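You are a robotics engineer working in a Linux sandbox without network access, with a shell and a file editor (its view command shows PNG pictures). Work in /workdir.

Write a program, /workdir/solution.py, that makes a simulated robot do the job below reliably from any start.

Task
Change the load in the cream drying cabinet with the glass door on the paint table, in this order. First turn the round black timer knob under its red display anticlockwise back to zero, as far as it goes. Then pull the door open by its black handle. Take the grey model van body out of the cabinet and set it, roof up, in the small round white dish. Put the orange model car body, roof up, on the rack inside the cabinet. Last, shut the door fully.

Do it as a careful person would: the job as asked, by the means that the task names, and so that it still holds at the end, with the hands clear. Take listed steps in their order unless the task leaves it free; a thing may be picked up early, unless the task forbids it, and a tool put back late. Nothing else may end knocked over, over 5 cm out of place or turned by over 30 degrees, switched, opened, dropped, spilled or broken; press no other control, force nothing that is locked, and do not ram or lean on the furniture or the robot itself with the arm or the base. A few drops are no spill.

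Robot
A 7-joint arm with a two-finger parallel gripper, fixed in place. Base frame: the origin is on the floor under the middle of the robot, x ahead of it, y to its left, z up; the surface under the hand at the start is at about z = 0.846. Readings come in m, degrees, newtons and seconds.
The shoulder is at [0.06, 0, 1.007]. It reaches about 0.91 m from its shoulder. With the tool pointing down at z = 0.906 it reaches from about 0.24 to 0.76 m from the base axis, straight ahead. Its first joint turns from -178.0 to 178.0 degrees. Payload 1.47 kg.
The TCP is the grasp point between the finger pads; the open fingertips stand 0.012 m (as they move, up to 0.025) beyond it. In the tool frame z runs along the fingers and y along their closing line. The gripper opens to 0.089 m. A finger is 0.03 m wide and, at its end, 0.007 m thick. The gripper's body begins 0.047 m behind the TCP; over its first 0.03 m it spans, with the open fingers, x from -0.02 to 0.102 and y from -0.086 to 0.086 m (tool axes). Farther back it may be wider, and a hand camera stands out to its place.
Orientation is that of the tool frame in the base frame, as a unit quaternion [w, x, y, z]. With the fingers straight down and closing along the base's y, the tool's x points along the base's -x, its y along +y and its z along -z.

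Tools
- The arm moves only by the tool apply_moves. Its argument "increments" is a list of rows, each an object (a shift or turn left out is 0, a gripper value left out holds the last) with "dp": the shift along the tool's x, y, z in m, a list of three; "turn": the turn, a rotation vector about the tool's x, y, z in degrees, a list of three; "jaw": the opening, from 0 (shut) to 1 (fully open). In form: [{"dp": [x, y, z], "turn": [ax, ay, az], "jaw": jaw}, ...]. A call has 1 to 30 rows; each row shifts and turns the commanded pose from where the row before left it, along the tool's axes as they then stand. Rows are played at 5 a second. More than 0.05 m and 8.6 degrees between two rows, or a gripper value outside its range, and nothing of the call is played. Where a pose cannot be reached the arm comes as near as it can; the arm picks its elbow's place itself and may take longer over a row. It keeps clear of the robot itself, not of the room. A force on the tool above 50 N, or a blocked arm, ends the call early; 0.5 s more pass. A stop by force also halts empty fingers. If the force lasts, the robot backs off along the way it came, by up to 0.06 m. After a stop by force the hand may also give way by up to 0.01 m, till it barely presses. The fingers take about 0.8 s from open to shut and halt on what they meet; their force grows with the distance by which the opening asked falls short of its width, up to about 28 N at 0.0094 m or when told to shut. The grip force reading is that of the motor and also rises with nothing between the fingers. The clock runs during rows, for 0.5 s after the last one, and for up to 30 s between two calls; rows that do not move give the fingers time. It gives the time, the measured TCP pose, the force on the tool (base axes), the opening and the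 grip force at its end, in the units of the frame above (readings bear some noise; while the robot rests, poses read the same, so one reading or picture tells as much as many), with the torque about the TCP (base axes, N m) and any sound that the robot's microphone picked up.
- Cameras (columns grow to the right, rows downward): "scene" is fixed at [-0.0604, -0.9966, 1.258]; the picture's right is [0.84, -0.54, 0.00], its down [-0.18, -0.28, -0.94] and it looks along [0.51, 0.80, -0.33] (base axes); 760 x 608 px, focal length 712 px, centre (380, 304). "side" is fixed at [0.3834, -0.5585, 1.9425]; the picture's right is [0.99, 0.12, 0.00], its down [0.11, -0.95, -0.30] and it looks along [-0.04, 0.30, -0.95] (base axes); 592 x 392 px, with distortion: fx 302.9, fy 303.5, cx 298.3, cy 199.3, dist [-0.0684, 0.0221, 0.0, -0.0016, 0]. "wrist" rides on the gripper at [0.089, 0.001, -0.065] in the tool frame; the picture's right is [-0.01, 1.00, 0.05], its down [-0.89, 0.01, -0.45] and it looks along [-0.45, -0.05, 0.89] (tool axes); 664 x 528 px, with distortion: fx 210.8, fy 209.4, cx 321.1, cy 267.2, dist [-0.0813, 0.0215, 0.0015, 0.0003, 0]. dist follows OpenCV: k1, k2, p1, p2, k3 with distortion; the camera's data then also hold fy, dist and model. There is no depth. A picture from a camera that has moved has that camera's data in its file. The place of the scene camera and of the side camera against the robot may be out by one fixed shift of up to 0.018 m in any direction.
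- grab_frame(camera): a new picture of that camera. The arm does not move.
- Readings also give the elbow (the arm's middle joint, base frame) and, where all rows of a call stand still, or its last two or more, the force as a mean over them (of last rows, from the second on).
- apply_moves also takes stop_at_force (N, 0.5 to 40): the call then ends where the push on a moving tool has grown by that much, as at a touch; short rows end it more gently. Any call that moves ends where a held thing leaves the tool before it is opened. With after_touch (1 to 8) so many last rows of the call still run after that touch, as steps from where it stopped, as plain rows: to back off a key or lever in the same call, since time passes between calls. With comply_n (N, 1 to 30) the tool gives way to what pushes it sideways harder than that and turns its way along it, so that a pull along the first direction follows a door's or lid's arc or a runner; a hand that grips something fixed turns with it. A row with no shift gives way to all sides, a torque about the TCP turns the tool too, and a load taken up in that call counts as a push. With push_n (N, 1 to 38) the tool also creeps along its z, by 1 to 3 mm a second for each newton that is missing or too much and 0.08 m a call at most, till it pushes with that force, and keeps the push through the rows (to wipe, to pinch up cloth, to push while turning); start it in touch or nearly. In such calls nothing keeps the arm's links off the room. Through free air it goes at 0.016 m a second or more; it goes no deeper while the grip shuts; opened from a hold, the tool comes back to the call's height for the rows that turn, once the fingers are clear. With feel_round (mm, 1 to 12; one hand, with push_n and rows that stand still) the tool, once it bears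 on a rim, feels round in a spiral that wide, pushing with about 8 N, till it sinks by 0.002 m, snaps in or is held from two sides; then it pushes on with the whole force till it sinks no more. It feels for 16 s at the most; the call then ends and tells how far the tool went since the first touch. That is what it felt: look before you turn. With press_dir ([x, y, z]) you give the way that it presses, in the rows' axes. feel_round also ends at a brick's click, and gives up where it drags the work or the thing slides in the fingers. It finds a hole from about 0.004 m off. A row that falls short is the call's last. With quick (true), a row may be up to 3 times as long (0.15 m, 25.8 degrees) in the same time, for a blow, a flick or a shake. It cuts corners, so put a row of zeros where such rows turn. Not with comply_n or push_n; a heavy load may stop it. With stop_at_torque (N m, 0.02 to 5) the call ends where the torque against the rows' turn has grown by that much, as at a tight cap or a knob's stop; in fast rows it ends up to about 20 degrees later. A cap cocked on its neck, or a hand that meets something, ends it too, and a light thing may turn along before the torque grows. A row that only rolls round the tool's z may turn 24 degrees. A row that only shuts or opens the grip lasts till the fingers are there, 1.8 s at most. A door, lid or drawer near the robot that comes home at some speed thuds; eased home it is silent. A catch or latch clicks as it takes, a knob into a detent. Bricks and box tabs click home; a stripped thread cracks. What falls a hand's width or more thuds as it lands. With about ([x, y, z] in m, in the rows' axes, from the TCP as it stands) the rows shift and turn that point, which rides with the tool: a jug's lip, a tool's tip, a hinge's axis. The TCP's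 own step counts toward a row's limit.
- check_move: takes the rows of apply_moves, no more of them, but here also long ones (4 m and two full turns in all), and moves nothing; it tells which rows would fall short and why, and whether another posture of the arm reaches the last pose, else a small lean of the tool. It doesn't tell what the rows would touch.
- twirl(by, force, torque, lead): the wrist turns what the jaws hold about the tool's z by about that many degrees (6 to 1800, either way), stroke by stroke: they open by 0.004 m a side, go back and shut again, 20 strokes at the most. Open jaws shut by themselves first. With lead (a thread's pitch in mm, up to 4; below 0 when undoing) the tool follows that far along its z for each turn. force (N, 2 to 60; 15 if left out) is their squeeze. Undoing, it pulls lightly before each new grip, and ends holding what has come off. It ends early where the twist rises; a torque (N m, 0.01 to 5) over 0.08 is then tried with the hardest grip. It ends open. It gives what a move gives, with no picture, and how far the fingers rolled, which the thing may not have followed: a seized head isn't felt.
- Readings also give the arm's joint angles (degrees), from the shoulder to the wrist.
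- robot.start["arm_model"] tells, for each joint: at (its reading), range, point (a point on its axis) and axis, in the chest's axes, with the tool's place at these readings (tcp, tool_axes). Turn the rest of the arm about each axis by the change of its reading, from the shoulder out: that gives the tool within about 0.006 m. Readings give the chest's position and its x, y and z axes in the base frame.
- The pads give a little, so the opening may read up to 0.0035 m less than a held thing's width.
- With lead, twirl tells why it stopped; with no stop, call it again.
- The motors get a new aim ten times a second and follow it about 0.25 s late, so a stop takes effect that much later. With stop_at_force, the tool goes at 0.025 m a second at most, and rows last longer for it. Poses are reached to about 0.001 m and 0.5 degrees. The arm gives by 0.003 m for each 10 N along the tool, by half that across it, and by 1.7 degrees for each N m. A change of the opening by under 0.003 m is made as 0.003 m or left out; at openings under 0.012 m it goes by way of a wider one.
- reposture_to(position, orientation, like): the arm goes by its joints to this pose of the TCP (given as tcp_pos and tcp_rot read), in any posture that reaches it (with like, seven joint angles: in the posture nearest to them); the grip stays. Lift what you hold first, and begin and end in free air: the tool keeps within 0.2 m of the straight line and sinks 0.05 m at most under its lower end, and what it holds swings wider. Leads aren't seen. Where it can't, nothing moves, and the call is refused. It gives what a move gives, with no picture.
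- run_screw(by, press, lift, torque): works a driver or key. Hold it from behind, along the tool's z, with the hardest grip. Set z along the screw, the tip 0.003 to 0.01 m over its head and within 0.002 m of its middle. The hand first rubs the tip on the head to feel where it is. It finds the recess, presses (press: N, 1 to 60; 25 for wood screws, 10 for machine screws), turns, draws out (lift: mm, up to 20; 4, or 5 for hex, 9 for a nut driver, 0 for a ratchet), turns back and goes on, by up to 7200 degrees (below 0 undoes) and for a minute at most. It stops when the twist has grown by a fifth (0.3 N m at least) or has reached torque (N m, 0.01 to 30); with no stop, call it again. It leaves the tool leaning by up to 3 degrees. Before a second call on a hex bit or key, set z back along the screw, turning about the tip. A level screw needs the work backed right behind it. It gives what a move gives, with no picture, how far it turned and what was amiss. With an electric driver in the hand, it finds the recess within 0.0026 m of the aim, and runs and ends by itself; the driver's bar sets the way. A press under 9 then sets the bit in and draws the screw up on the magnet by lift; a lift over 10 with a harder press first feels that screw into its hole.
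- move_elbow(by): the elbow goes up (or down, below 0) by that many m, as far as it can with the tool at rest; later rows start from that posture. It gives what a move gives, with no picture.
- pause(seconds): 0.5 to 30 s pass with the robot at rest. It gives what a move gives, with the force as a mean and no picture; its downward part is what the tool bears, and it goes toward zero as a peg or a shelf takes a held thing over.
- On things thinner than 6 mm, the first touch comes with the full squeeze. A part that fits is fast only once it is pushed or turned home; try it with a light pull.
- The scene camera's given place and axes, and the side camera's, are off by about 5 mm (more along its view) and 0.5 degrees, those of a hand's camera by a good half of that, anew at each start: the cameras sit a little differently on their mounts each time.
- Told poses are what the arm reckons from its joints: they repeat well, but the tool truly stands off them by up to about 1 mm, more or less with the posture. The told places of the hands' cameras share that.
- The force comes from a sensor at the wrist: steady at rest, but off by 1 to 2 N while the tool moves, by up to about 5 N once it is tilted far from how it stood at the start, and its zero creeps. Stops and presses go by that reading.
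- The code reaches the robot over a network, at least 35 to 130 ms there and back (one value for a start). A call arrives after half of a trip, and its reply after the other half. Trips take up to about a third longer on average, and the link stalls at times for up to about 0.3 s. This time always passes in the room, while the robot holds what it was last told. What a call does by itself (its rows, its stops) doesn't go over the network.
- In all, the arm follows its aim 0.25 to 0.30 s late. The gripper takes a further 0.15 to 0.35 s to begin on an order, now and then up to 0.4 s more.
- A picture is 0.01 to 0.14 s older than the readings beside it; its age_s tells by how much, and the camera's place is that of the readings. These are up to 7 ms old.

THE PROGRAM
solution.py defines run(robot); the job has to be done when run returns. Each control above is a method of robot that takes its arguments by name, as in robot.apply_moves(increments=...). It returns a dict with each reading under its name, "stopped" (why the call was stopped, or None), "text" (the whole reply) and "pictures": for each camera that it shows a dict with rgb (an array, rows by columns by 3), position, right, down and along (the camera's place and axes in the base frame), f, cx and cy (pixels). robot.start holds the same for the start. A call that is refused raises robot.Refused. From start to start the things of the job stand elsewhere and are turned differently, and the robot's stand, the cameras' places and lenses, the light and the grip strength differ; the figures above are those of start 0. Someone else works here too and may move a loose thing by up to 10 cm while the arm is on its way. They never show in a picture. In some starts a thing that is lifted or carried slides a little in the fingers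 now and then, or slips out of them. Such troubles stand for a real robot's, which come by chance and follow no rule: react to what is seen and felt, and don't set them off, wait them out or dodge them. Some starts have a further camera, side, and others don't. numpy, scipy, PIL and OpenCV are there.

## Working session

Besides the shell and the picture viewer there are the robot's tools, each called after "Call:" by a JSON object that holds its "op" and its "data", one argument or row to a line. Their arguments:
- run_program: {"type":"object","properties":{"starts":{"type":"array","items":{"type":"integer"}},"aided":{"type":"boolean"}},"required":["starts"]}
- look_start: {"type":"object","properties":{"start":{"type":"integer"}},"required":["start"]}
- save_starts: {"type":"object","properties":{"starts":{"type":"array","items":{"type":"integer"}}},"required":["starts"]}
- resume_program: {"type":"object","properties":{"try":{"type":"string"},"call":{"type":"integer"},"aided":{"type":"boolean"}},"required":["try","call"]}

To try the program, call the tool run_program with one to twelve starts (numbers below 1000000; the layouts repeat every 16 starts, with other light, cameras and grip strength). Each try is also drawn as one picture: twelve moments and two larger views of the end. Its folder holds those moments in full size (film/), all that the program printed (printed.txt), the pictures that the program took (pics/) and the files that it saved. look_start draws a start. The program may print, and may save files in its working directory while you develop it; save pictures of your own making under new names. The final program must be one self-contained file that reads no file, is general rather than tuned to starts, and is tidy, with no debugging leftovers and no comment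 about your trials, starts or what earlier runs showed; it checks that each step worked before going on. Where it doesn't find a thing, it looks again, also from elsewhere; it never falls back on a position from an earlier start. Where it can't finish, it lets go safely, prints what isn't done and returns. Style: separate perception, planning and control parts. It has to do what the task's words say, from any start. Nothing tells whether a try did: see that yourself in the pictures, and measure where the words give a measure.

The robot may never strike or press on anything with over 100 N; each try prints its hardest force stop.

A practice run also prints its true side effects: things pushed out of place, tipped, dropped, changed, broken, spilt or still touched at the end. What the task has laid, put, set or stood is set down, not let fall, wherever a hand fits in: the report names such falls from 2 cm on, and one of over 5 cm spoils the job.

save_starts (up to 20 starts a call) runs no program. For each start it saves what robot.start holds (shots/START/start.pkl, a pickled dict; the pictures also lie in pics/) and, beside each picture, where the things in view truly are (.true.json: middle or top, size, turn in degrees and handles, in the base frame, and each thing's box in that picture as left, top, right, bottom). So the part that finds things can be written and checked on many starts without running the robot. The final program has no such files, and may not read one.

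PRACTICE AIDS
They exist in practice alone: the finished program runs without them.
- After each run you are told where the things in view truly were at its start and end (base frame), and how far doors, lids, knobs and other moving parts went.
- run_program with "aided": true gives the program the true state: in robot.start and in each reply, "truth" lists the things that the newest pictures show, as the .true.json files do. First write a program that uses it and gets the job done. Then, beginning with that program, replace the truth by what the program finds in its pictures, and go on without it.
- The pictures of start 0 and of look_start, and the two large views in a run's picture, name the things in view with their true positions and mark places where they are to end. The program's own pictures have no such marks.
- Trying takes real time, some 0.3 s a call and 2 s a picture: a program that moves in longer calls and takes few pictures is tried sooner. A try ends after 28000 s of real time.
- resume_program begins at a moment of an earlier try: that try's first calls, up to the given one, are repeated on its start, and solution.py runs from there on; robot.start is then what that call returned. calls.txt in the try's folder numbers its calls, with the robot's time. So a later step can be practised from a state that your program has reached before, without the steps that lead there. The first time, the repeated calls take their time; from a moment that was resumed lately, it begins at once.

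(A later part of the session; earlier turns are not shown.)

```bash
cd /workdir && cat src/b1_view.py src/b2_cabinet.py src/b3_things.py
```

```text
# =============================================================================
# Perception
# =============================================================================

Find = namedtuple("Find", "rating pose")


def best_find(finds, least):
    """The find with the highest rating, or None if none reaches the least one."""
    return max((find for find in finds if find and find.rating > least), default=None,
               key=lambda find: find.rating)


class View:
    """A picture and the model of the camera that took it."""

    def __init__(self, picture, mount=np.eye(4)):
        self.rgb = np.asarray(picture["rgb"], np.float32)
        self.told = shift(*picture["position"])
        self.told[:3, :3] = Rotation.from_matrix(
            np.c_[picture["right"], picture["down"], picture["along"]]).as_matrix()
        self.pose = self.told @ mount
        self.focal = np.array([picture["f"], picture.get("fy", picture["f"])])
        self.centre = np.array([picture["cx"], picture["cy"]]) - 0.5
        self.distortion = np.asarray(picture.get("dist", np.zeros(5)), float)
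        self.free = np.zeros(self.rgb.shape[:2], np.float32)
        self.free[3:-3, 3:-3] = 1
        self.fields = {}

    @property
    def eye(self):
        return self.pose[:3, 3]

    def project(self, points):
        return self.pixels((points - self.eye) @ self.pose[:3, :3])

    def pixels(self, points):
        """The pixels of points in the camera's frame; far outside for those beyond its field."""
        depth = np.maximum(points[..., 2], 1e-4)
        x, y = points[..., 0] / depth, points[..., 1] / depth
        k1, k2, p1, p2, k3 = self.distortion
        r = np.minimum(x * x + y * y, 6)
        gain = 1 + r * (k1 + r * (k2 + r * k3)) + 2 * np.clip(p1 * y + p2 * x, -0.1, 0.1)
        return np.stack([x * gain + p2 * r, y * gain + p1 * r], axis=-1) * self.focal + self.centre

    def ray(self, pixel):
        flat = cv2.undistortPointsIter(((pixel - self.centre) / self.focal).reshape(1, 1, 2),
                                       np.eye(3), self.distortion, None, None, (3, 50, 1e-9))
        return unit(self.pose[:3, :3] @ (*flat.ravel(), 1))

    def mask(self, centres, radii):
        """Leave out what is hidden by balls."""
        angles = np.radians(np.arange(0, 360, 20))[:, None]
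        for centre, radius in zip(centres, radii):
            across = unit(np.cross(centre - self.eye, self.pose[:3, 0]))
            rim = np.cos(angles) * across + np.sin(angles) * unit(np.cross(centre - self.eye, across))
            outline = np.clip(self.project(centre + (1.1 * radius + 0.002) * rim), -3000, 3000)
            cv2.fillPoly(self.free, [outline.astype(np.int32)], 0)

    def sees(self, points, blocks=()):
        seen = sample(self.free, self.project(points)) > 0.5
        for block in blocks:
            seen &= ~block.hides(self.eye, points)
        return seen

    @cached_property
    def colours(self):
        """The picture smoothed, with its colour cast taken out and its pale parts at about 1."""
        smooth = cv2.GaussianBlur(self.rgb, (0, 0), 1.0) + 4
        some = smooth[::4, ::4][self.free[::4, ::4] > 0]
        some = some[some.min(axis=1) >= np.median(some.min(axis=1))]
        return smooth / np.median(some, axis=0)

    def field(self, blur):
        """The edges' directions as doubled angles' cosine and sine, faded where they are faint."""
        if not self.fields:
            image = cv2.GaussianBlur(np.log(self.rgb + 25), (0, 0), 0.7)
            dx, dy = (cv2.Scharr(image, cv2.CV_32F, *order) / 32 for order in ((1, 0), (0, 1)))
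            xx, yy, xy = (part.mean(axis=2) for part in (dx * dx, dy * dy, dx * dy))
            faint = max(4 * np.median(xx + yy), 0.012 ** 2)
            weight = self.free / (cv2.GaussianBlur(xx + yy, (0, 0), 1.5) + faint)
            self.fields[0] = np.dstack([(yy - xx) * weight, -2 * xy * weight]).astype(np.float32)
        if blur not in self.fields:
            self.fields[blur] = cv2.GaussianBlur(self.fields[0], (0, 0), blur)
        return self.fields[blur]


def sample(image, pixels):
    """An image's values at pixels; zero outside it."""
    flat = np.clip(pixels, -9, 9999).reshape(-1, 2).astype(np.float32)
    rows = np.resize(flat, (len(flat) // 1024 + 1, 1024, 2))
    values = cv2.remap(image, rows, None, cv2.INTER_LINEAR).reshape(-1, *image.shape[2:])
    return values[:len(flat)].reshape(pixels.shape[:-1] + image.shape[2:])


def orangeness(colours):
    red, green, blue = np.moveaxis(colours + 1e-3, -1, 0)
    return np.clip(np.minimum(6 * (0.62 - blue / red), 6 * (0.85 - green / red)), 0, 1)


# An outline is an array with one row for each short piece of a solid's edges: the piece's
# middle, the piece as a vector, and the normals of the two faces that meet along it.

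def loft(near, far, spacing):
    """The outline of the solid between two flat rings of corners."""
    near, far = np.array(near, float), np.array(far, float)
    cap = unit(np.cross(near, np.roll(near, -1, axis=0)).sum(axis=0))
    if cap @ (far - near).mean(axis=0) < 0:
        near, far, cap = near[::-1], far[::-1], -cap
    sides, pieces = unit(np.cross(np.roll(near, -1, axis=0) - near, far - near)), []
    for k, side in enumerate(sides):
        after = (k + 1) % len(near)
        for start, end, other in ((near[k], near[after], -cap), (far[k], far[after], cap),
                                  (near[k], far[k], sides[k - 1])):
            count = int(np.linalg.norm(end - start) / spacing + 0.9)
            pieces += [(start + (end - start) * (n + 0.5) / count, (end - start) / count, side, other)
                       for n in range(count)]
    return np.array(pieces)


def box_outline(low, high, spacing):
    corners = [(low[1], low[2]), (high[1], low[2]), (high[1], high[2]), (low[1], high[2])]
    return loft(*([(x, y, z) for y, z in corners] for x in (low[0], high[0])), spacing)


def ring(radius, z, count):
    """The corners of a level polygon round a circle."""
    angles, radius = np.linspace(0, 2 * np.pi, count, endpoint=False), radius / np.cos(np.pi / count)
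    return np.c_[radius * np.cos(angles), radius * np.sin(angles), np.full(count, z)]


def peg_outline(tip, radius, count):
    """The outline of a round thing that stands out from the cabinet's front."""
    return loft(*(tip + np.roll(ring(radius, x, count), 1, axis=1) for x in (0, -tip[0])), 0.005)


def panel_outline(x, low, high, spacing):
    """The outline of a flat rectangle that faces out of the cabinet."""
    outline = box_outline((x, *low), (x + 1e-4, *high), spacing)
    outline[:, 2] = np.where(outline[:, 3, :1] < -0.5, 0, outline[:, 2])
    return outline[outline[:, 3, 0] < -0.5]


def traces(view, outline, poses):
    """How an outline shows at each pose: its pieces' pixels and vectors, and which face the eye."""
    relative = (inverse(view.pose) @ poses).astype(np.float32)
    axes, outline = relative[:, :3, :3], outline.astype(np.float32)
    middles = outline[:, 0] @ axes.transpose(0, 2, 1) + relative[:, None, :3, 3]
    pixels = view.pixels(middles)
    vectors = 4 * (view.pixels(middles + outline[:, 1] @ axes.transpose(0, 2, 1) / 4) - pixels)
    eyes = -np.einsum("nab,na->nb", axes, relative[:, :3, 3])
    first, second = (eyes @ outline[:, k].T > (outline[:, 0] * outline[:, k]).sum(axis=1)
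                     for k in (2, 3))
    sharp = (outline[:, 2] * outline[:, 3]).sum(axis=1) < 0.6
    return pixels, vectors, (first != second) | (first & sharp)


def agreement(views, outline, poses, blur, blocks=()):
    """How well the pictures' edges run along an outline at each pose: about 0 for chance."""
    if len(poses) > 1500:
        return np.concatenate([agreement(views, outline, poses[k:k + 1500], blur, blocks)
                               for k in range(0, len(poses), 1500)])
    total, weight = 0.0, 0.0
    for view in views:
        pixels, vectors, facing = traces(view, outline, poses)
        across, down = np.moveaxis(vectors, -1, 0)
        length = np.hypot(across, down) + 1e-6
        field = sample(view.field(blur), pixels)
        along = (field[..., 0] * (across ** 2 - down ** 2)
                 + field[..., 1] * 2 * across * down) / length ** 2
        share = np.minimum(length, 12) * facing
        share *= sample(view.free, pixels) / (share.sum(axis=1, keepdims=True) + 1e-6)
        for block in blocks:
            share *= ~block.hides(view.eye, place_all(poses, outline[:, 0]))
        total, weight = total + (along * share).sum(axis=1), weight + share.sum(axis=1)
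    return total / np.maximum(weight, 0.6 + 0.15 * len(views))


def level_poses(x, y, z, yaw):
    """Upright poses from arrays of places and headings."""
    x, y, z, yaw = (part.ravel() for part in np.broadcast_arrays(x, y, z, np.radians(yaw)))
    poses = np.tile(np.eye(4), (len(x), 1, 1))
    poses[:, :3, 3] = np.c_[x, y, z]
    poses[:, :2, :2] = np.c_[np.cos(yaw), -np.sin(yaw), np.sin(yaw), np.cos(yaw)].reshape(-1, 2, 2)
    return poses


def settle(rate, pose, steps, turns, rounds=12):
    """Shift and turn a pose by steps along the base's axes while its rating grows."""
    grid = np.array(list(product(*[np.unique([-step, 0, step]) for step in (*steps, *turns)])))
    spins = Rotation.from_rotvec(grid[:, 3:], degrees=True).as_matrix()
    for _ in range(rounds):
        poses = np.tile(pose, (len(grid), 1, 1))
        poses[:, :3, :3] = spins @ pose[:3, :3]
        poses[:, :3, 3] += grid[:, :3]
        ratings = rate(poses)
        pose = poses[ratings.argmax()]
        if not grid[ratings.argmax()].any():
            break
    return Find(float(ratings.max()), pose)


CABINET_OUTLINE = np.concatenate([
    box_outline((0, CABINET_RIGHT, CABINET_FOOT), (CABINET_DEPTH, CABINET_LEFT, CABINET_TOP), 0.015),
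    panel_outline(0, (OPENING_RIGHT, SILL), (OPENING_LEFT, CEILING), 0.015),
    panel_outline(DISPLAY[0], DISPLAY[1:] - DISPLAY_SIZE / 2, DISPLAY[1:] + DISPLAY_SIZE / 2, 0.005),
    peg_outline(KNOB, KNOB_RADIUS, 20), peg_outline(BUTTON, BUTTON_RADIUS, 12)])
DOOR_OUTLINE = np.concatenate([
    box_outline(*DOOR_LEAF, 0.015),
    loft(*(HANDLE + ring(HANDLE_RADIUS, end * HANDLE_LENGTH / 2, 12) for end in (-1, 1)), 0.006),
    panel_outline(0, DOOR_LEAF[0, 1:] + DOOR_RAIL, DOOR_LEAF[1, 1:] - DOOR_RAIL, 0.015)])


def red_spots(view):
    """The middles of red patches, among them the display's digits."""
    red, green, blue = np.moveaxis(view.colours, -1, 0)
    mask = ((red > 1.45 * np.maximum(green, blue)) & (red > 0.3) & (view.free > 0)).astype(np.uint8)
    mask = cv2.morphologyEx(mask, cv2.MORPH_CLOSE, np.ones((9, 9), np.uint8))
    _, _, stats, middles = cv2.connectedComponentsWithStats(mask)
    return middles[(stats[:, cv2.CC_STAT_AREA] > 12) & (stats[:, cv2.CC_STAT_AREA] < 6000)]


def panel_likeness(view, poses):
    """How much there is a dark knob and a green button on a pale panel, for each cabinet pose."""
    pale = list(product([0], (-0.028, 0.026), (0.08, 0.16)))
    spots = [KNOB + (0, 0.005, -0.005), BUTTON + (0, 0, 0.004), BUTTON - (0, 0, 0.004)] + pale
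    colours = sample(view.colours, view.project(place_all(poses, np.array(spots)))) + 1e-3
    panel = np.median(colours[:, 3:].min(axis=2), axis=1)
    dark = 1 - colours[:, 0].max(axis=1) / panel
    green = (1 - colours[:, 1:3, 0] / colours[:, 1:3, 1]).max(axis=1)
    return np.clip(dark / 0.4, 0, 1) * (1 + np.clip(green / 0.3, 0, 1)) / 2 * (panel > 0.25)


def search_cabinet(view):
    """The cabinet's rough pose from one picture, with a rating, or None."""
    poses = []
    for ray in map(view.ray, red_spots(view)):
        x, y, z = (view.eye + np.geomspace(0.15, 2.5, 200)[:, None] * ray - (0, 0, DISPLAY[2])).T
        likely = (np.abs(z - TABLE_HEIGHT) < 0.04) & (np.hypot(x, y) < 1.0)
        poses += list(level_poses(*(part[likely, None] for part in (x, y, z)),
                                  heading(ray) + np.arange(-78, 79, 3)))
    poses = np.reshape(poses, (-1, 4, 4))
    poses = poses[panel_likeness(view, poses) > 0.4] if len(poses) else poses
    if not len(poses):
        return None

    def rate(poses, blur):
        return agreement([view], CABINET_OUTLINE, poses, blur) + 0.2 * panel_likeness(view, poses)

    return best_find((settle(partial(rate, blur=1), pose, (0.003, 0.003, 0.0015), (0, 0, 1))
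                      for pose in poses[np.argsort(-rate(poses, 2.5))[:6]]), 0.55)


def search_door(views, cabinet, low, high):
    """The door's angle within a range, with its rating."""
    for step, blur in ((0.5, 1.5), (0.1, 0.7)):
        angles = np.arange(low, high, step)
        poses = np.array([door_frame(cabinet, angle) for angle in angles])
        ratings = agreement(views, DOOR_OUTLINE, poses, blur, cabinet_blocks(cabinet))
        angle = float(angles[ratings.argmax()])
        low, high = angle - 1, angle + 1
    return float(ratings.max()), angle


def nearest_edges(view, outline, pose, blocks, reach):
    """The picture's edges next to an outline: its points, their edges' pixels and normals."""
    pixels, vectors, facing = (part[0] for part in traces(view, outline, pose[None]))
    shown = facing & view.sees(apply(pose, outline[:, 0]), blocks)
    pixels, along = pixels[shown], unit(vectors[shown])
    normals = along[:, ::-1] * (1, -1)
    offsets = np.arange(-reach - 2, reach + 2.1, 0.25)
    lines = pixels[:, None] + offsets[:, None] * normals[:, None]
    profile = np.mean([sample(view.rgb, lines + k * along[:, None]) for k in (-1.5, 0, 1.5)], axis=0)
    slope = 4 * np.linalg.norm(ndimage.gaussian_filter1d(profile, 2.8, axis=1, order=1), axis=2)
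    peaks = (slope == ndimage.maximum_filter1d(slope, 5, axis=1)) & (np.abs(offsets) <= reach)
    merit = peaks * np.sqrt(slope) * np.exp(-(offsets / reach) ** 2) * (slope > 4)
    found, best = merit.max(axis=1) > 0, merit.argmax(axis=1)
    return outline[shown, 0][found], lines[found, best[found]], normals[found]


def fit_cabinet(views, cabinet, door):
    """Fit the cabinet, its door and the hand camera's seat on its bracket to the pictures' edges.

    Gives these three and the share of the edges that lie where they should."""
    count = len(views)
    spread = np.r_[[0.05] * 3, 10, 10, 0.002, 0.003, 0.004, [0.3] * 3, [0.0004] * 3 * count]

    def unpack(values):
        values = values * spread
        mount = shift(*values[5:8]) @ turn(*values[8:11])
        cameras = [shift(*slip) @ view.told @ mount
                   for view, slip in zip(views, values[11:].reshape(count, 3))]
        return cabinet @ shift(*values[:3]) @ turn(z=values[3]), door + values[4], mount, cameras

    def misses(values, edges):
        body, angle, _, cameras = unpack(values)
        parts = product(zip(views, map(inverse, cameras)), (body, door_frame(body, angle)))
        return np.concatenate([
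            ((view.pixels(apply(camera @ pose, points)) - pixels) * normals).sum(axis=1)
            for ((view, camera), pose), (points, pixels, normals) in zip(parts, edges)])

    def residuals(values, edges, scale):
        miss = misses(values, edges) / scale
        return np.r_[0.7 * np.sign(miss) * np.sqrt(np.log1p(miss ** 2)), values]

    values, shares = np.zeros(len(spread)), []
    for reach in (8, 6, 4, 3, 2, 2):
        body, angle, _, cameras = unpack(values)
        blocks, edges = cabinet_blocks(body) + door_blocks(body, angle)[:1], []
        for view, view.pose in zip(views, cameras):
            edges += [nearest_edges(view, CABINET_OUTLINE, body, blocks, reach),
                      nearest_edges(view, DOOR_OUTLINE, door_frame(body, angle), blocks, reach)]
        values = least_squares(residuals, values, args=(edges, reach / 4), max_nfev=8).x
        shares.append(np.abs(misses(values, edges)) < 0.7)
    return (*unpack(values)[:3], shares[-1].sum() / max(len(shares[0]), 100))


DISH_OUTLINE = loft(ring(DISH_BASE, 0, 36), ring(DISH_RADIUS, DISH_HEIGHT - 0.0005, 36), 0.012)


@lru_cache(maxsize=None)
def shell_outline(shell, spacing=0.005):
    """A body with rounded corners and two wheel arches, and the cabin on it."""
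    length, width, height = np.array(shell.size) / 2 - (0.0008, 0.0013, 0.0004)
    belt, arch = -0.001, ((-0.007, 0), (-0.003, 0.005), (0.003, 0.005), (0.007, 0))
    side = ([(-length, belt), (-length, -height)]
            + [(axle * length + x, z - height) for axle in (-0.63, 0.62) for x, z in arch]
            + [(length, -height), (length, belt)])
    body = loft(*([(x, y, z) for x, z in side] for y in (-width, width)), spacing)
    cabin = loft(*([(rear, -y, z), (front, -y, z), (front, y, z), (rear, y, z)] for rear, front, y, z
                   in ((*shell.cabin, width, belt), (*shell.roof, height - 0.0007))), spacing)
    covered = (body[:, 0, 2] > belt - 1e-4) & (body[:, 0, 0] < shell.cabin[1])
    body[covered, 2:] *= body[covered, 2:, 2:] < 0.9
    return np.concatenate([body, cabin[cabin[:, 0, 2] > belt + 1e-4]])


def spots_around(middle, radius, step):
    """A grid of places on the table near a place, all in the cabinet's frame."""
    x, y = (np.mgrid[-radius:radius:step, -radius:radius:step].reshape(2, -1)
            + np.reshape(middle[:2], (2, 1)))
    keep = (np.hypot(x - middle[0], y - middle[1]) < radius) & (x > TABLE_EDGE) & (np.abs(y) < 0.44)
    return x[keep], y[keep]


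def leading(poses, ratings, count):
    """The best rated poses, leaving out those that are nearly the same as a better one."""
    kept = []
    for pose in poses[np.argsort(-ratings)[:400]]:
        if len(kept) < count and all(np.linalg.norm((pose - other)[:3, 3]) > 0.012
                                     or abs(pose[:3, 0] @ other[:3, 0]) < 0.9 for other in kept):
            kept.append(pose)
    return kept


def search_dish(views, cabinet, middle, radius):
    """The dish on the table near a place, as a Find, or None."""
    x, y = spots_around(middle, radius, 0.005)
    poses = cabinet @ level_poses(x[x < -0.03], y[x < -0.03], 0, 0)
    if not len(poses):
        return None
    rate = partial(agreement, views, DISH_OUTLINE)
    rough = [settle(partial(rate, blur=1), pose, (0.0015, 0.0015, 0), (0, 0, 0)).pose
             for pose in leading(poses, rate(poses, blur=2), 5)]
    return best_find((settle(partial(rate, blur=0), pose, (0.0004, 0.0004, 0), (0, 0, 0))
                      for pose in rough), 0.0)


def orange_share(views, shell, poses, scale):
    """How orange the pictures are at points of a shell's box, scaled by a factor."""
    points = np.array(list(product((-0.5, -0.2, 0.2, 0.5), (-0.5, 0.5), (-0.5, 0.2))))
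    places = place_all(poses, points * shell.size * scale)
    total, weight = 0.0, 0.0
    for view in views:
        pixels = view.project(places)
        free = sample(view.free, pixels)
        total += (free * orangeness(sample(view.colours, pixels))).mean(axis=1)
        weight += free.mean(axis=1)
    return total / np.maximum(weight, 0.5)


def shell_rating(views, shell, poses, blur, spacing=0.005):
    """How well the pictures show a shell at each pose, by its edges and its colour."""
    orange = orange_share(views, shell, poses, 0.75)
    return (agreement(views, shell_outline(shell, spacing), poses, blur)
            - 0.5 * (1 - orange if shell.orange else orange))


def search_shell(views, cabinet, support, shell, middle, radius):
    """A shell on any of its long faces near a place, as a Find, or None.

    support gives the height of what it would rest on at places in the cabinet's frame."""
    x, y = spots_around(middle, radius, 0.005)
    z = support(x, y) + shell.size[2] / 2
    places = apply(cabinet, np.c_[x, y, np.nan_to_num(z)])
    keep = np.isfinite(z) & np.any([view.sees(places) for view in views], axis=0)
    if shell.orange:
        keep &= orange_share(views, shell, cabinet @ level_poses(x, y, np.nan_to_num(z), 0), 0.2) > 0.4
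    if not keep.any():
        return None
    poses = level_poses(x[keep, None], y[keep, None], z[keep, None], np.arange(0, 180, 10))
    rate, finds = partial(shell_rating, views, shell), []
    for pose, end, roll in product(leading(poses, rate(cabinet @ poses, 2, 0.012), 5),
                                   (0, 180), (0, 90, 180, 270)):
        lying = resting(shell, cabinet @ pose, 0, 0, -shell.size[2] / 2, end, roll)
        finds.append(settle(partial(rate, blur=1.5), lying, (0.002, 0.002, 0), (0, 0, 3), 6))
    finds.sort(key=lambda find: -find.rating)
    finds = [settle(partial(rate, blur=0), find.pose, (0.0005, 0.0005, 0), (0, 0, 0.8))
             for find in finds[:12]]
    search_shell.finds = finds
    return best_find(finds, 0.0)
```

```bash
cd /workdir && cat src/c_plan.py src/d_steps.py
```

```text
# =============================================================================
# Planning
# =============================================================================

class Chain:
    """The arm's kinematics, for many postures at once."""

    TURN_WEIGHT = 0.3
    FOLD_LIMIT = np.radians(162)  # beyond this the elbow or the wrist folds onto the arm

    def __init__(self, start):
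        model = start["arm_model"]
        chest = shift(*start["chest position"])
        chest[:3, :3] = np.transpose(start["chest axes"])
        self.home = np.radians(model["at"])
        self.low, self.high = np.radians(model["range"]).T
        self.high[[3, 5]] = np.minimum(self.high[[3, 5]], self.FOLD_LIMIT)
        self.points = apply(chest, model["point"])
        self.axes = unit(np.array(model["axis"]) @ chest[:3, :3].T)
        self.cross = np.array([np.cross(np.eye(3), axis) for axis in self.axes])
        tool = shift(*model["tcp"])
        tool[:3, :3] = Rotation.from_matrix(np.transpose(model["tool_axes"])).as_matrix()
        self.tool = chest @ tool
        self.shoulder = self.points[0]

    def forward(self, postures):
        """The tool poses, and a point on each joint's axis and its direction."""
        angles = (postures - self.home)[:, :, None, None]
        joints = np.tile(np.eye(4), (len(postures), 7, 1, 1))
        joints[..., :3, :3] += (np.sin(angles) * self.cross
                                + (1 - np.cos(angles)) * (self.cross @ self.cross))
        joints[..., :3, 3] = self.points - np.einsum("njab,jb->nja", joints[..., :3, :3],
                                                     self.points)
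        for k in range(1, 7):
            joints[:, k] = joints[:, k - 1] @ joints[:, k]
        points = np.einsum("njab,jb->nja", joints[..., :3, :3], self.points) + joints[..., :3, 3]
        axes = np.einsum("njab,jb->nja", joints[..., :3, :3], self.axes)
        return joints[:, 6] @ self.tool, points, axes

    def solve(self, pose, postures, rounds):
        """Move postures to a tool pose by the least joint motion, as the robot does.

        Gives the new postures and which of them arrived."""
        for _ in range(rounds):
            tools, points, axes = self.forward(postures)
            spin = Rotation.from_matrix(pose[:3, :3] @ tools[:, :3, :3].transpose(0, 2, 1))
            error = np.hstack([pose[:3, 3] - tools[:, :3, 3], spin.as_rotvec() * self.TURN_WEIGHT])
            rates = np.concatenate([np.cross(axes, tools[:, None, :3, 3] - points),
                                    axes * self.TURN_WEIGHT], axis=2)
            normal = rates.transpose(0, 2, 1) @ rates + 1e-5 * np.eye(6)
            step = (rates @ np.linalg.solve(normal, error[..., None]))[..., 0]
            step /= np.maximum(1, np.abs(step).max(axis=1, keepdims=True) / 0.4)
            postures = np.clip(postures + step, self.low, self.high)
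        return postures, np.linalg.norm(error, axis=1) < 1e-3

    def slack(self, postures):
        """How far the joint that is nearest to its end still is from it."""
        return np.minimum(postures - self.low, self.high - postures).min(axis=1)


ROUGH_HAND = np.array([(0, 0.04, 0, 0.028), (0, -0.04, 0, 0.028), (0, 0, 0, 0.028),
                       (0, 0.055, -0.055, 0.036), (0, -0.055, -0.055, 0.036),
                       (-0.01, 0, -0.1, 0.058), (0.093, 0, -0.08, 0.026), (0.06, 0, -0.105, 0.02)])


def place_balls(tools, balls):
    """The centres of balls that ride on the tool, for each tool pose."""
    return balls[:, :3] @ tools[:, :3, :3].transpose(0, 2, 1) + tools[:, None, :3, 3]


def clearance(blocks, centres, radii):
    """The least gap between balls and obstacles, for each set of centres."""
    return np.min([(block.distance(centres) - radii).min(axis=-1) for block in blocks], axis=0)


def hand_clearance(blocks, way, opening):
    balls = hand_balls(opening)
    tools = np.array(subdivide(way, 0.01, 5))
    return float(clearance(blocks, place_balls(tools, balls), balls[:, 3]).min())


class Scene:
    """What is known of the work place, and the obstacles that follow from it."""

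    def __init__(self, cabinet):
        self.cabinet = cabinet
        self.door = 0.0
        self.dish = None
        self.shells = {}

    def local(self, pose):
        return (inverse(self.cabinet) @ pose)[:3, 3]

    def moved(self, pose, back=0.0, up=0.0):
        """A pose drawn back from the cabinet and raised."""
        return shift(*self.cabinet[:3, :3] @ (-back, 0, up)) @ pose

    def inside(self, pose):
        x, y, z = self.local(pose)
        return x > 0 and OPENING_RIGHT < y < OPENING_LEFT and z < CEILING

    def supports(self):
        """The surfaces that the shells rest on."""
        blocks = [Block(self.cabinet, (-0.47, -2, -0.1), (1, 2, 0)),
                  Block(self.cabinet, (RACK_FRONT, 0, 0), (1, CABINET_LEFT, RACK_TOP))]
        if self.dish is not None:
            blocks.append(Block(self.dish, (-1, -1, 0), (DISH_RADIUS, 1, DISH_FLOOR), swept=True))
        return blocks

    def things(self, without=()):
        """The other obstacles.  Beside the cabinet and at the table's ends stands other gear."""
        right, left = CABINET_RIGHT, CABINET_LEFT
        boxes = [((0, -2, 0), (1, -0.1, 0.16)), ((0, left, 0), (1, 2, 0.26)),
                 ((-0.22, -2, 0), (1, -0.36, 0.16)), ((-0.35, -2, 0), (1, -0.55, 0.35)),
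                 ((-0.35, 0.45, 0), (1, 2, 0.03)), ((-0.35, 0.62, 0), (1, 2, 0.14)),
                 ((-0.35, 0.8, 0), (1, 2, 0.7)), ((0.2, -2, 0), (1, 2, 2)),
                 ((0, right, 0), (1, OPENING_RIGHT, CABINET_TOP)),
                 ((0, OPENING_LEFT, 0), (1, left, CABINET_TOP)),
                 ((0, right, CEILING), (1, left, CABINET_TOP)), ((0, right, 0), (1, left, SILL)),
                 (BUTTON - BUTTON_RADIUS, BUTTON + BUTTON_RADIUS)]
        if "knob" not in without:
            boxes.append(((-KNOB_DEPTH, -KNOB_RADIUS, KNOB_HEIGHT - KNOB_RADIUS),
                          (0, KNOB_RADIUS, KNOB_HEIGHT + KNOB_RADIUS)))
        blocks = [Block(self.cabinet, low, high) for low, high in boxes]
        if "door" not in without:
            blocks += self.door_blocks(self.door)
        if self.dish is not None:
            blocks.append(Block(self.dish, (DISH_RADIUS - 0.005, -1, 0),
                                (DISH_RADIUS, 1, DISH_HEIGHT), swept=True))
        for shell, pose in self.shells.items():
            if shell not in without:
                blocks.append(Block(pose, -np.array(shell.size) / 2, np.array(shell.size) / 2))
        return blocks

    def door_blocks(self, angle):
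        door = door_frame(self.cabinet, angle)
        half = np.array([HANDLE_WIDTH, HANDLE_WIDTH, HANDLE_LENGTH]) / 2
        return [Block(door, *DOOR_LEAF),
                Block(door, HANDLE - half, (HANDLE + half) * (0, 1, 1))]

    def blocks(self, without=()):
        return self.supports() + self.things(without)


@dataclass
class Option:
    """One way to do a step: the tool's poses, beginning in free air, and what the links avoid."""
    cost: float
    way: list
    blocks: list
    details: object = None


@dataclass
class Approach:
    """How to get to the beginning of a way: a new posture, if one is needed, then tool poses."""
    cost: float
    posture: np.ndarray
    way: list


class Planner:
    """Chooses postures and joint routes that keep the arm's links off the room."""

    LINK_GAP = 0.012
    ROOMY_GAP = 0.05
    JOINT_SLACK = np.radians(6)
    ROOMY_SLACK = np.radians(25)
    TRAVEL_GAP = 0.025
    PERCH_HEIGHT = 0.31
    REPOSTURE_COST = 0.4

    def __init__(self, chain):
        self.chain = chain
        self.random = np.random.default_rng(0)
        shoulder = shift(*chain.shoulder)
        self.stand = [Block(shoulder, (-0.35, -0.2, -1), (0.16, 0.2, -0.26)),
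                      Block(shoulder, (-1, -1, -1), (-0.3, 1, 1)),
                      Block(shoulder, (-0.3, -0.2, -1), (-0.19, 0.2, 1))]

    def link_gap(self, postures, blocks, with_hand=False):
        """The least gap of the links to the room and to the robot itself, for each posture."""
        tools, points, axes = self.chain.forward(postures)
        shoulder, elbow, wrist = points[:, 0], points[:, 3], points[:, 5]
        upper = [(shoulder + axes[:, 2] * s, r) for s, r in ((0, 0.1), (0.09, 0.085), (0.18, 0.06))]
        column = [(shoulder - axes[:, 0] * s, 0.07) for s in (0.08, 0.15, 0.22)]
        middle = [(elbow + axes[:, 3] * s, 0.065) for s in (-0.045, 0.045)]
        middle += [(wrist - axes[:, 4] * s, 0.062) for s in (0.27, 0.2, 0.14)]
        outer = [(wrist - axes[:, 4] * 0.07, 0.065)]
        outer += [(wrist + axes[:, 5] * s, 0.05) for s in (-0.04, 0.04)]
        outer += [(tools[:, :3, 3] - tools[:, :3, 2] * s, 0.045) for s in (0.2, 0.25)]
        hand = list(zip(place_balls(tools, ROUGH_HAND).transpose(1, 0, 2), ROUGH_HAND[:, 3]))

        def packed(balls):
            return np.stack([ball[0] for ball in balls], axis=1), np.array([b[1] for b in balls])

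        room = clearance(blocks, *packed(upper[1:] + middle + outer + (hand if with_hand else [])))
        stand = clearance(self.stand, *packed(middle + outer + hand))
        (far, far_radii), (near, near_radii) = packed(outer + hand), packed(upper + column)
        own = np.linalg.norm(far[:, :, None] - near[:, None], axis=-1)
        own = (own - far_radii[:, None] - near_radii).min(axis=(1, 2))
        return np.minimum(room, 2 * np.minimum(stand, own) + self.LINK_GAP)

    def follow(self, postures, way, blocks, present=False):
        """Predict how the arm follows a way from each posture.

        Gives a cost for each (infinite where it can't) and the last postures.
        From the present posture it may go on as long as things get no tighter."""
        postures = postures.copy()
        gap, slack, rate = (np.full(len(postures), value) for value in (np.inf, np.inf, 0.0))
        alive = np.arange(len(postures))
        least_gap, least_slack = self.LINK_GAP, self.JOINT_SLACK
        if present:
            least_gap = min(least_gap, self.link_gap(postures, blocks)[0] - 0.002)
            least_slack = min(least_slack, self.chain.slack(postures)[0] - 0.02)
        for pose in subdivide(way, 0.025, 6):
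            if not len(alive):
                break
            new, arrived = self.chain.solve(pose, postures[alive], 3)
            rate[alive] = np.maximum(rate[alive], np.abs(new - postures[alive]).max(axis=1))
            gap[alive] = np.minimum(gap[alive], self.link_gap(new, blocks))
            slack[alive] = np.minimum(slack[alive], self.chain.slack(new))
            postures[alive] = new
            alive = alive[arrived & (gap[alive] > least_gap) & (rate[alive] < 0.35)
                          & (slack[alive] > least_slack)]
        cost = np.full(len(postures), np.inf)
        cost[alive] = (np.maximum(0, 1 - gap / self.ROOMY_GAP) + 2 * rate
                       + np.maximum(0, 1 - slack / self.ROOMY_SLACK))[alive]
        return cost, postures

    def from_perch(self, scene, option, now):
        """The best Approach to an option that takes a new posture high above it, or None."""
        seeds = self.random.uniform(self.chain.low, self.chain.high, (150, 7)) * 0.85
        seeds[:30] = now + self.random.normal(0, 0.4, (30, 7))
        postures, arrived = self.chain.solve(option.way[0], seeds, 25)
        postures = postures[arrived]
        postures = postures[np.isfinite(self.follow(postures, option.way, option.blocks)[0])]
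        blocks, best = scene.blocks(), None
        for ascent in self.ascents(scene, option.way[0]) if len(postures) else []:
            up, perched = self.follow(postures, ascent, blocks)
            perched = perched[np.isfinite(up)]
            down, there = self.follow(perched, ascent[::-1], blocks)
            cost = np.max([0.5 * down, self.follow(there, option.way, option.blocks)[0],
                           1 - self.chain.slack(perched) / self.ROOMY_SLACK], axis=0)
            cost += self.REPOSTURE_COST + 0.05 * np.linalg.norm(perched - now, axis=1)
            if cost.min(initial=np.inf) < (best.cost - 0.05 if best else np.inf):
                best = Approach(cost.min(), perched[cost.argmin()], ascent[::-1])
            if best and best.cost < self.REPOSTURE_COST + 0.7:
                break
        return best

    def clear_ways(self, scene, ways):
        """Those ways between two poses on which the hand keeps its distance."""
        blocks = scene.blocks()
        ends = [hand_clearance(blocks, [ways[0][k]], JAW_TRAVEL) for k in (0, -1)]
        needed = min(self.TRAVEL_GAP, min(ends) - 0.002)
        return (way for way in ways if hand_clearance(blocks, way, JAW_TRAVEL) > needed)

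    def links(self, scene, start, goal):
        """Ways of the tool from one pose to another: straight, or drawn back and raised."""
        ways = [[start, goal]]
        for back, height in product((0, 0.06), (0.12, 0.2, self.PERCH_HEIGHT)):
            out, down = ([pose, scene.moved(pose, back),
                          scene.moved(pose, back, max(0, height - scene.local(pose)[2]))]
                         for pose in (start, goal))
            ways.append(out + down[::-1])
        return self.clear_ways(scene, ways)

    def ascents(self, scene, pose):
        """Ways of the tool up to a perch above everything, where the arm can change posture."""
        lowest = hand_clearance([Block(scene.cabinet, (-2, -2, -1), (2, 2, 0))], [pose], JAW_TRAVEL)
        rise = max(0.0, self.PERCH_HEIGHT - lowest)
        return self.clear_ways(scene, [[pose, scene.moved(pose, back), scene.moved(pose, back, rise)]
                                       for back in (0, 0.05, 0.1, -0.05)])

    def approach(self, scene, pose, posture, option):
        """The best Approach to an option from the arm's present pose and posture, or None."""
        blocks, found = scene.blocks(), []
        for link in islice(self.links(scene, pose, option.way[0]), 2):
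            cost, there = self.follow(posture[None], link, blocks, present=True)
            if np.isfinite(cost[0]):
                rest = self.follow(there, option.way, option.blocks)[0][0]
                found.append(Approach(max(0.5 * cost[0], rest), None, link[1:]))
                break
        if not found or found[0].cost > self.REPOSTURE_COST + 0.3:
            found.append(self.from_perch(scene, option, posture))
        return min((a for a in found if a and np.isfinite(a.cost)), key=lambda a: a.cost,
                   default=None)

    def choose(self, scene, pose, posture, options):
        """The option that is best in all, with its Approach, or None."""
        best, best_cost = None, np.inf
        for tried, option in enumerate(sorted(options, key=lambda option: option.cost)[:80]):
            if best_cost < option.cost + 0.45 + 0.06 * tried:
                break
            approach = self.approach(scene, pose, posture, option)
            if approach and option.cost + approach.cost < best_cost:
                best, best_cost = (option, approach), option.cost + approach.cost
        return best

    def route(self, start, goal, blocks):
        """Postures from start to goal between which the joints can move straight, or None."""
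        ends = self.link_gap(np.array([start, goal]), blocks, with_hand=True)

        def free(corners):
            line = np.vstack([np.linspace(a, b, int(np.abs(b - a).max() / 0.06) + 2)
                              for a, b in zip(corners, corners[1:])])
            needed = np.minimum(self.ROOMY_GAP, np.minimum(
                ends[0] - 0.003 + 0.04 * np.linalg.norm(line - start, axis=1),
                ends[1] - 0.003 + 0.04 * np.linalg.norm(line - goal, axis=1)))
            return all(np.all(self.link_gap(line[::k], blocks, with_hand=True) > needed[::k])
                       for k in (5, 1))

        if free([start, goal]):
            return self.in_short_legs([start, goal])
        low, high = self.chain.low + self.JOINT_SLACK, self.chain.high - self.JOINT_SLACK
        for spread, shares in product((0.15, 0.3, 0.5, 0.8), ([0.5], [0.1, 0.9], [0, 0.5, 1])):
            middles = start + np.outer(shares, goal - start)
            detours = [np.vstack([start, np.clip(self.random.normal(middles, spread), low, high),
                                  goal]) for _ in range(150)]
            detours.sort(key=lambda corners: np.linalg.norm(np.diff(corners, axis=0), axis=1).sum())
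            for corners in detours:
                if free(corners):
                    return self.in_short_legs(corners)
        return None

    def in_short_legs(self, corners):
        """Split a route until the tool goes nearly straight on each leg; leave out its start."""
        legs = []
        for start, end in zip(corners, corners[1:]):
            track = self.chain.forward(np.linspace(start, end, 11))[0][:, :3, 3]
            bulge = np.linalg.norm(track - np.linspace(track[0], track[-1], 11), axis=1).max()
            sag = track[[0, -1], 2].min() - track[:, 2].min()
            if bulge > 0.1 or sag > 0.025:
                legs += self.in_short_legs([start, (start + end) / 2, end])
            else:
                legs.append(end)
        return legs


def crampedness(gap, roomy=0.015):
    return max(0.0, 1 - gap / roomy)


def pad_reach(width, tilt):
    """How far the pads reach beyond the TCP in a direction tilted from the tool's axis."""
    tilt = np.radians(tilt)
    return fingertip(width) * np.cos(tilt) + FINGER_HALF_WIDTH * abs(np.sin(tilt))


def look_options(scene, lens, eyes, target):
    """Poses that put the hand camera at one of the eyes, the target in the free part of its view."""
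    blocks, options = scene.blocks(), []
    for (rank, eye), roll, lean in product(enumerate(eyes), range(0, 360, 45), (6, 19)):
        sight = unit(target - eye)
        pose = (shift(*eye) @ aimed(heading(sight), np.degrees(np.arcsin(-sight[2])))
                @ turn(z=roll) @ turn(y=lean) @ shift(*-lens))
        if hand_clearance(blocks, [pose], JAW_TRAVEL) > 0.035:
            options.append(Option(0.2 * rank + 0.4 * (1 + pose[2, 2]), [pose], blocks))
    return options


def knob_options(scene, stroke):
    """Ways to pinch the knob and turn it back, the hand leaning away from the door."""
    options = []
    beside = scene.door_blocks(scene.door) + [Block(scene.cabinet, (-1, -1, -1), (1, 1, 0.02))]
    for roll, tilt in product(range(0, 360, 15), (-25, -15, 0, 15, 25)):
        hold = shift(-0.003 - pad_reach(2 * KNOB_RADIUS, tilt), 0,
                     fingertip(2 * KNOB_RADIUS) * np.sin(np.radians(tilt))) @ aimed(0, tilt)
        way = [scene.cabinet @ shift(z=KNOB_HEIGHT) @ turn(x=roll - angle) @ hold
               for angle in np.linspace(0, stroke, 9)]
        way = [way[0] @ shift(z=-0.07)] + way + [way[-1] @ shift(z=-0.07)]
        gap = hand_clearance(beside, way, JAW_TRAVEL)
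        if gap > 0.008 and hand_clearance(scene.blocks(["knob"]), way, JAW_TRAVEL) > 0.002:
            cost = 2 * crampedness(gap, 0.025) + abs(tilt) / 100
            options.append(Option(cost, way, scene.blocks()))
    return options


def door_options(scene, goal):
    """Ways to take the handle and swing the door from where it is to an angle."""
    options, others = [], scene.blocks(["door"])
    angles = np.linspace(scene.door, goal, int(abs(goal - scene.door) / 8) + 2)
    for (pitch, roll), skew in product(((30, 0), (45, 0), (58, 0), (70, 0), (25, 180), (38, 180)),
                                       (0, -20, 20)):
        pointing = shift(*HANDLE + (0, 0, 0.0003 * pitch)) @ turn(z=skew)
        hold = pointing @ shift(0.02 - abs(skew) * 0.0002 - pad_reach(HANDLE_WIDTH, pitch))
        off = hold @ shift(-0.055, 0, 0.01)
        way = [door_frame(scene.cabinet, angle) @ place @ aimed(0, pitch) @ turn(z=roll)
               for angle, place in [(scene.door, off), *product(angles, [hold]), (goal, off)]]
        if min(hand_clearance(scene.door_blocks(scene.door)[:1], way[:2], JAW_HANDLE) + 0.003,
               hand_clearance(others, way, JAW_HANDLE)) > 0.005:
            options.append(Option(abs(pitch - 35) / 100 + abs(skew) / 60, way, others, goal))
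    return options


@dataclass
class Grip:
    """A way to hold a shell."""
    cost: float
    pick: np.ndarray  # the tool's pose as the jaws shut
    held: np.ndarray  # the tool's pose in the shell's frame once they have
    width: float
    opening: float


@dataclass
class Transfer:
    """A shell's move: the tool's ways to it, with it and away from it."""
    grip: Grip
    target: np.ndarray
    way_in: list
    carry: list
    way_out: list


def pinch(width, pitch, offset, height):
    """The tool's pose against a shell's foot, with the pads' lowest corner at a height."""
    slant = np.radians(pitch)
    ahead = fingertip(width) * np.cos(slant) - FINGER_HALF_WIDTH * np.cos(slant) * np.sin(slant)
    return shift(-offset - ahead, 0, height + pad_reach(width, 90 - pitch)) @ aimed(0, pitch)


def foot(shell, pose):
    """The level frame under a shell's middle, x along its length."""
    height = np.abs(pose[2, :3]) @ shell.size
    return shift(*pose[:3, 3] - (0, 0, height / 2)) @ turn(z=heading(pose[:, 0]))


def flank_grips(shell, pose):
    """Grips across a shell.  A skewed one turns it square to the jaws as they shut."""
    base = foot(shell, pose)
    width = np.abs(base[:3, 1] @ pose[:3, :3]) @ shell.size
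    heights = [h for h in (0.004, 0.011) if h < 2 * (pose[2, 3] - base[2, 3]) - 0.014]
    for end, skew, pitch, offset, height in product(
            (0, 180), (0, -18, 18, -34, 34), (22, 30, 38, 41, 44, 47, 52, 65, 90),
            (0, 0.009, 0.017, 0.024), heights):
        hold = pinch(width, pitch, offset, height)
        pick = base @ turn(z=end) @ shift(-offset) @ turn(z=skew) @ shift(offset) @ hold
        yield Grip(20 * offset + abs(skew) / 20, pick, inverse(pose) @ base @ turn(z=end) @ hold,
                   width, width + 0.018 + abs(skew) * 0.0006)


def end_grips(shell, pose):
    """Grips from nose to tail, with which a shell can be rolled over."""
    for side, pitch in product((-90, 90), (52, 60, 142, 150)):
        pick = foot(shell, pose) @ turn(z=side) @ pinch(shell.size[0], pitch, 0, 0.003)
        yield Grip(0.0, pick, inverse(pose) @ pick, shell.size[0], JAW_MAX)


def way_from(scene, tool, resting):
    """The tool's way from a resting shell into free air: up, or out through the doorway."""
    if not scene.inside(resting):
        return [tool, scene.moved(tool, up=0.012), scene.moved(tool, up=0.05)]
    depth = scene.local(resting)[0]
    return [tool] + [scene.moved(tool, back, 0.007) for back in (0, 0.055, depth + 0.07)]


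def way_cost(scene, shell, way, opening):
    """How cramped a way is for the hand; infinite where it would touch something."""
    gap = hand_clearance(scene.things([shell]), way[:2], opening)
    if gap > 0.003:
        gap = hand_clearance(scene.things([shell]), way, opening)
    if gap <= 0.003 or hand_clearance(scene.supports(), way, opening) < 0.0018:
        return np.inf
    return 1.5 * crampedness(gap, 0.012)


def carry_way(scene, shell, grip, start, goal):
    """A low way between two poses on which the hand and its load touch nothing, or None."""
    blocks = scene.blocks([shell])
    corners = np.array(list(product((-0.5, 0, 0.5), (-0.5, 0.5), (-0.5, 0.5)))) * shell.size
    load = np.c_[apply(inverse(grip.held), corners), np.zeros(len(corners))]
    lowest = min(start[2, 3], goal[2, 3])
    for rise, back in product((0, 0.04), (0, 0.04, 0.09)):
        way = [start] + [scene.moved(pose, back, lowest + rise - pose[2, 3])
                         for pose in (start, goal)] + [goal]
        tools = np.array(subdivide(way, 0.01, 5))
        if min(clearance(blocks, place_balls(tools, load), 0).min(),
               hand_clearance(blocks, way, grip.width)) > 0.01:
            return way
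    return None


def transfer_options(scene, shell, grips, targets):
    """Ways to move a shell from where it is to one of the targets, given as (cost, pose)."""
    pose, pairs, options = scene.shells[shell], [], []
    for grip in sorted(grips, key=lambda grip: grip.cost):
        if len(pairs) > 150 or (len(pairs) > 20 and grip.cost > 0.8):
            break
        leave = way_from(scene, grip.pick, pose)
        cost = grip.cost + way_cost(scene, shell, leave, grip.opening)
        for extra, target in targets if np.isfinite(cost) else []:
            arrive = way_from(scene, target @ grip.held, target)
            swing = np.linalg.norm(step_between(grip.pick, arrive[0])[1])
            total = cost + extra + swing / 400 + way_cost(
                scene, shell, arrive, min(grip.width + JAW_RELEASE, JAW_MAX))
            if np.isfinite(total):
                pairs.append((total, grip, target, leave, arrive))
    for cost, grip, target, leave, arrive in sorted(pairs, key=lambda pair: pair[0])[:60]:
        across = carry_way(scene, shell, grip, leave[-1], arrive[-1])
        if across:
            carry = leave[1:] + across[1:-1] + arrive[:0:-1]
            options.append(Option(cost, leave[::-1] + carry + arrive, scene.blocks([shell]),
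                                  Transfer(grip, target, leave[::-1], carry, arrive)))
    return options


def drag_options(scene, shell, slide):
    """Ways to set the shut fingertips on a shell and draw it along by a level vector."""
    pose, options = scene.shells[shell], []
    base, blocks = foot(shell, pose), scene.blocks([shell])
    corners = np.array(list(product((-0.015, 0.015), (-0.007, 0.007), [fingertip(0)])))
    pitches = (10, 18, 26) if scene.inside(pose) else (50, 70)
    for offset, azimuth, pitch, roll in product((-0.01, 0.01), range(-36, 37, 12), pitches,
                                                range(0, 360, 30)):
        axes = aimed(heading(scene.cabinet[:, 0]) + azimuth, pitch) @ turn(z=roll)
        heights = apply(axes, corners)[:, 2]
        lowest = corners[heights < heights.min() + 1e-4].mean(axis=0)
        spot = apply(base, (offset, 0, 2 * (pose[2, 3] - base[2, 3])))
        touch = shift(*spot) @ axes @ shift(*-lowest)
        if hand_clearance(blocks, [touch], 0) < 0.003:
            continue
        way = way_from(scene, touch, pose)[::-1]
        way += way_from(scene, shift(*slide) @ touch, shift(*slide) @ pose)
        gap = min(hand_clearance(blocks, way, 0), hand_clearance(blocks, way[:1], JAW_TRAVEL))
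        if gap > 0.003:
            options.append(Option(crampedness(gap, 0.012), way, blocks))
    return options


def dish_targets(scene, shell):
    return [(0.0, resting(shell, scene.dish, 0, 0, DISH_FLOOR, yaw)) for yaw in range(0, 360, 20)]


def rack_targets(scene, shell, depths):
    return [(0.15 * rank, resting(shell, scene.cabinet, depth, RACK_MIDDLE - 0.01, RACK_TOP, yaw))
            for (rank, depth), yaw in product(enumerate(depths), (0, 180))]


def table_targets(scene, shell, roll=0, yaws=(0, 180, 45, 225, -45, 135)):
    """Free places in front of the doorway."""
    poses = [resting(shell, scene.cabinet, x, y, 0, yaw, roll)
             for x, y, yaw in product((-0.12, -0.2), (0.14, 0.04, -0.06), yaws)]
    return [(0.0, pose) for pose in poses
            if clearance(scene.things([shell]), pose[None, :3, 3], 0.06) > 0]
```

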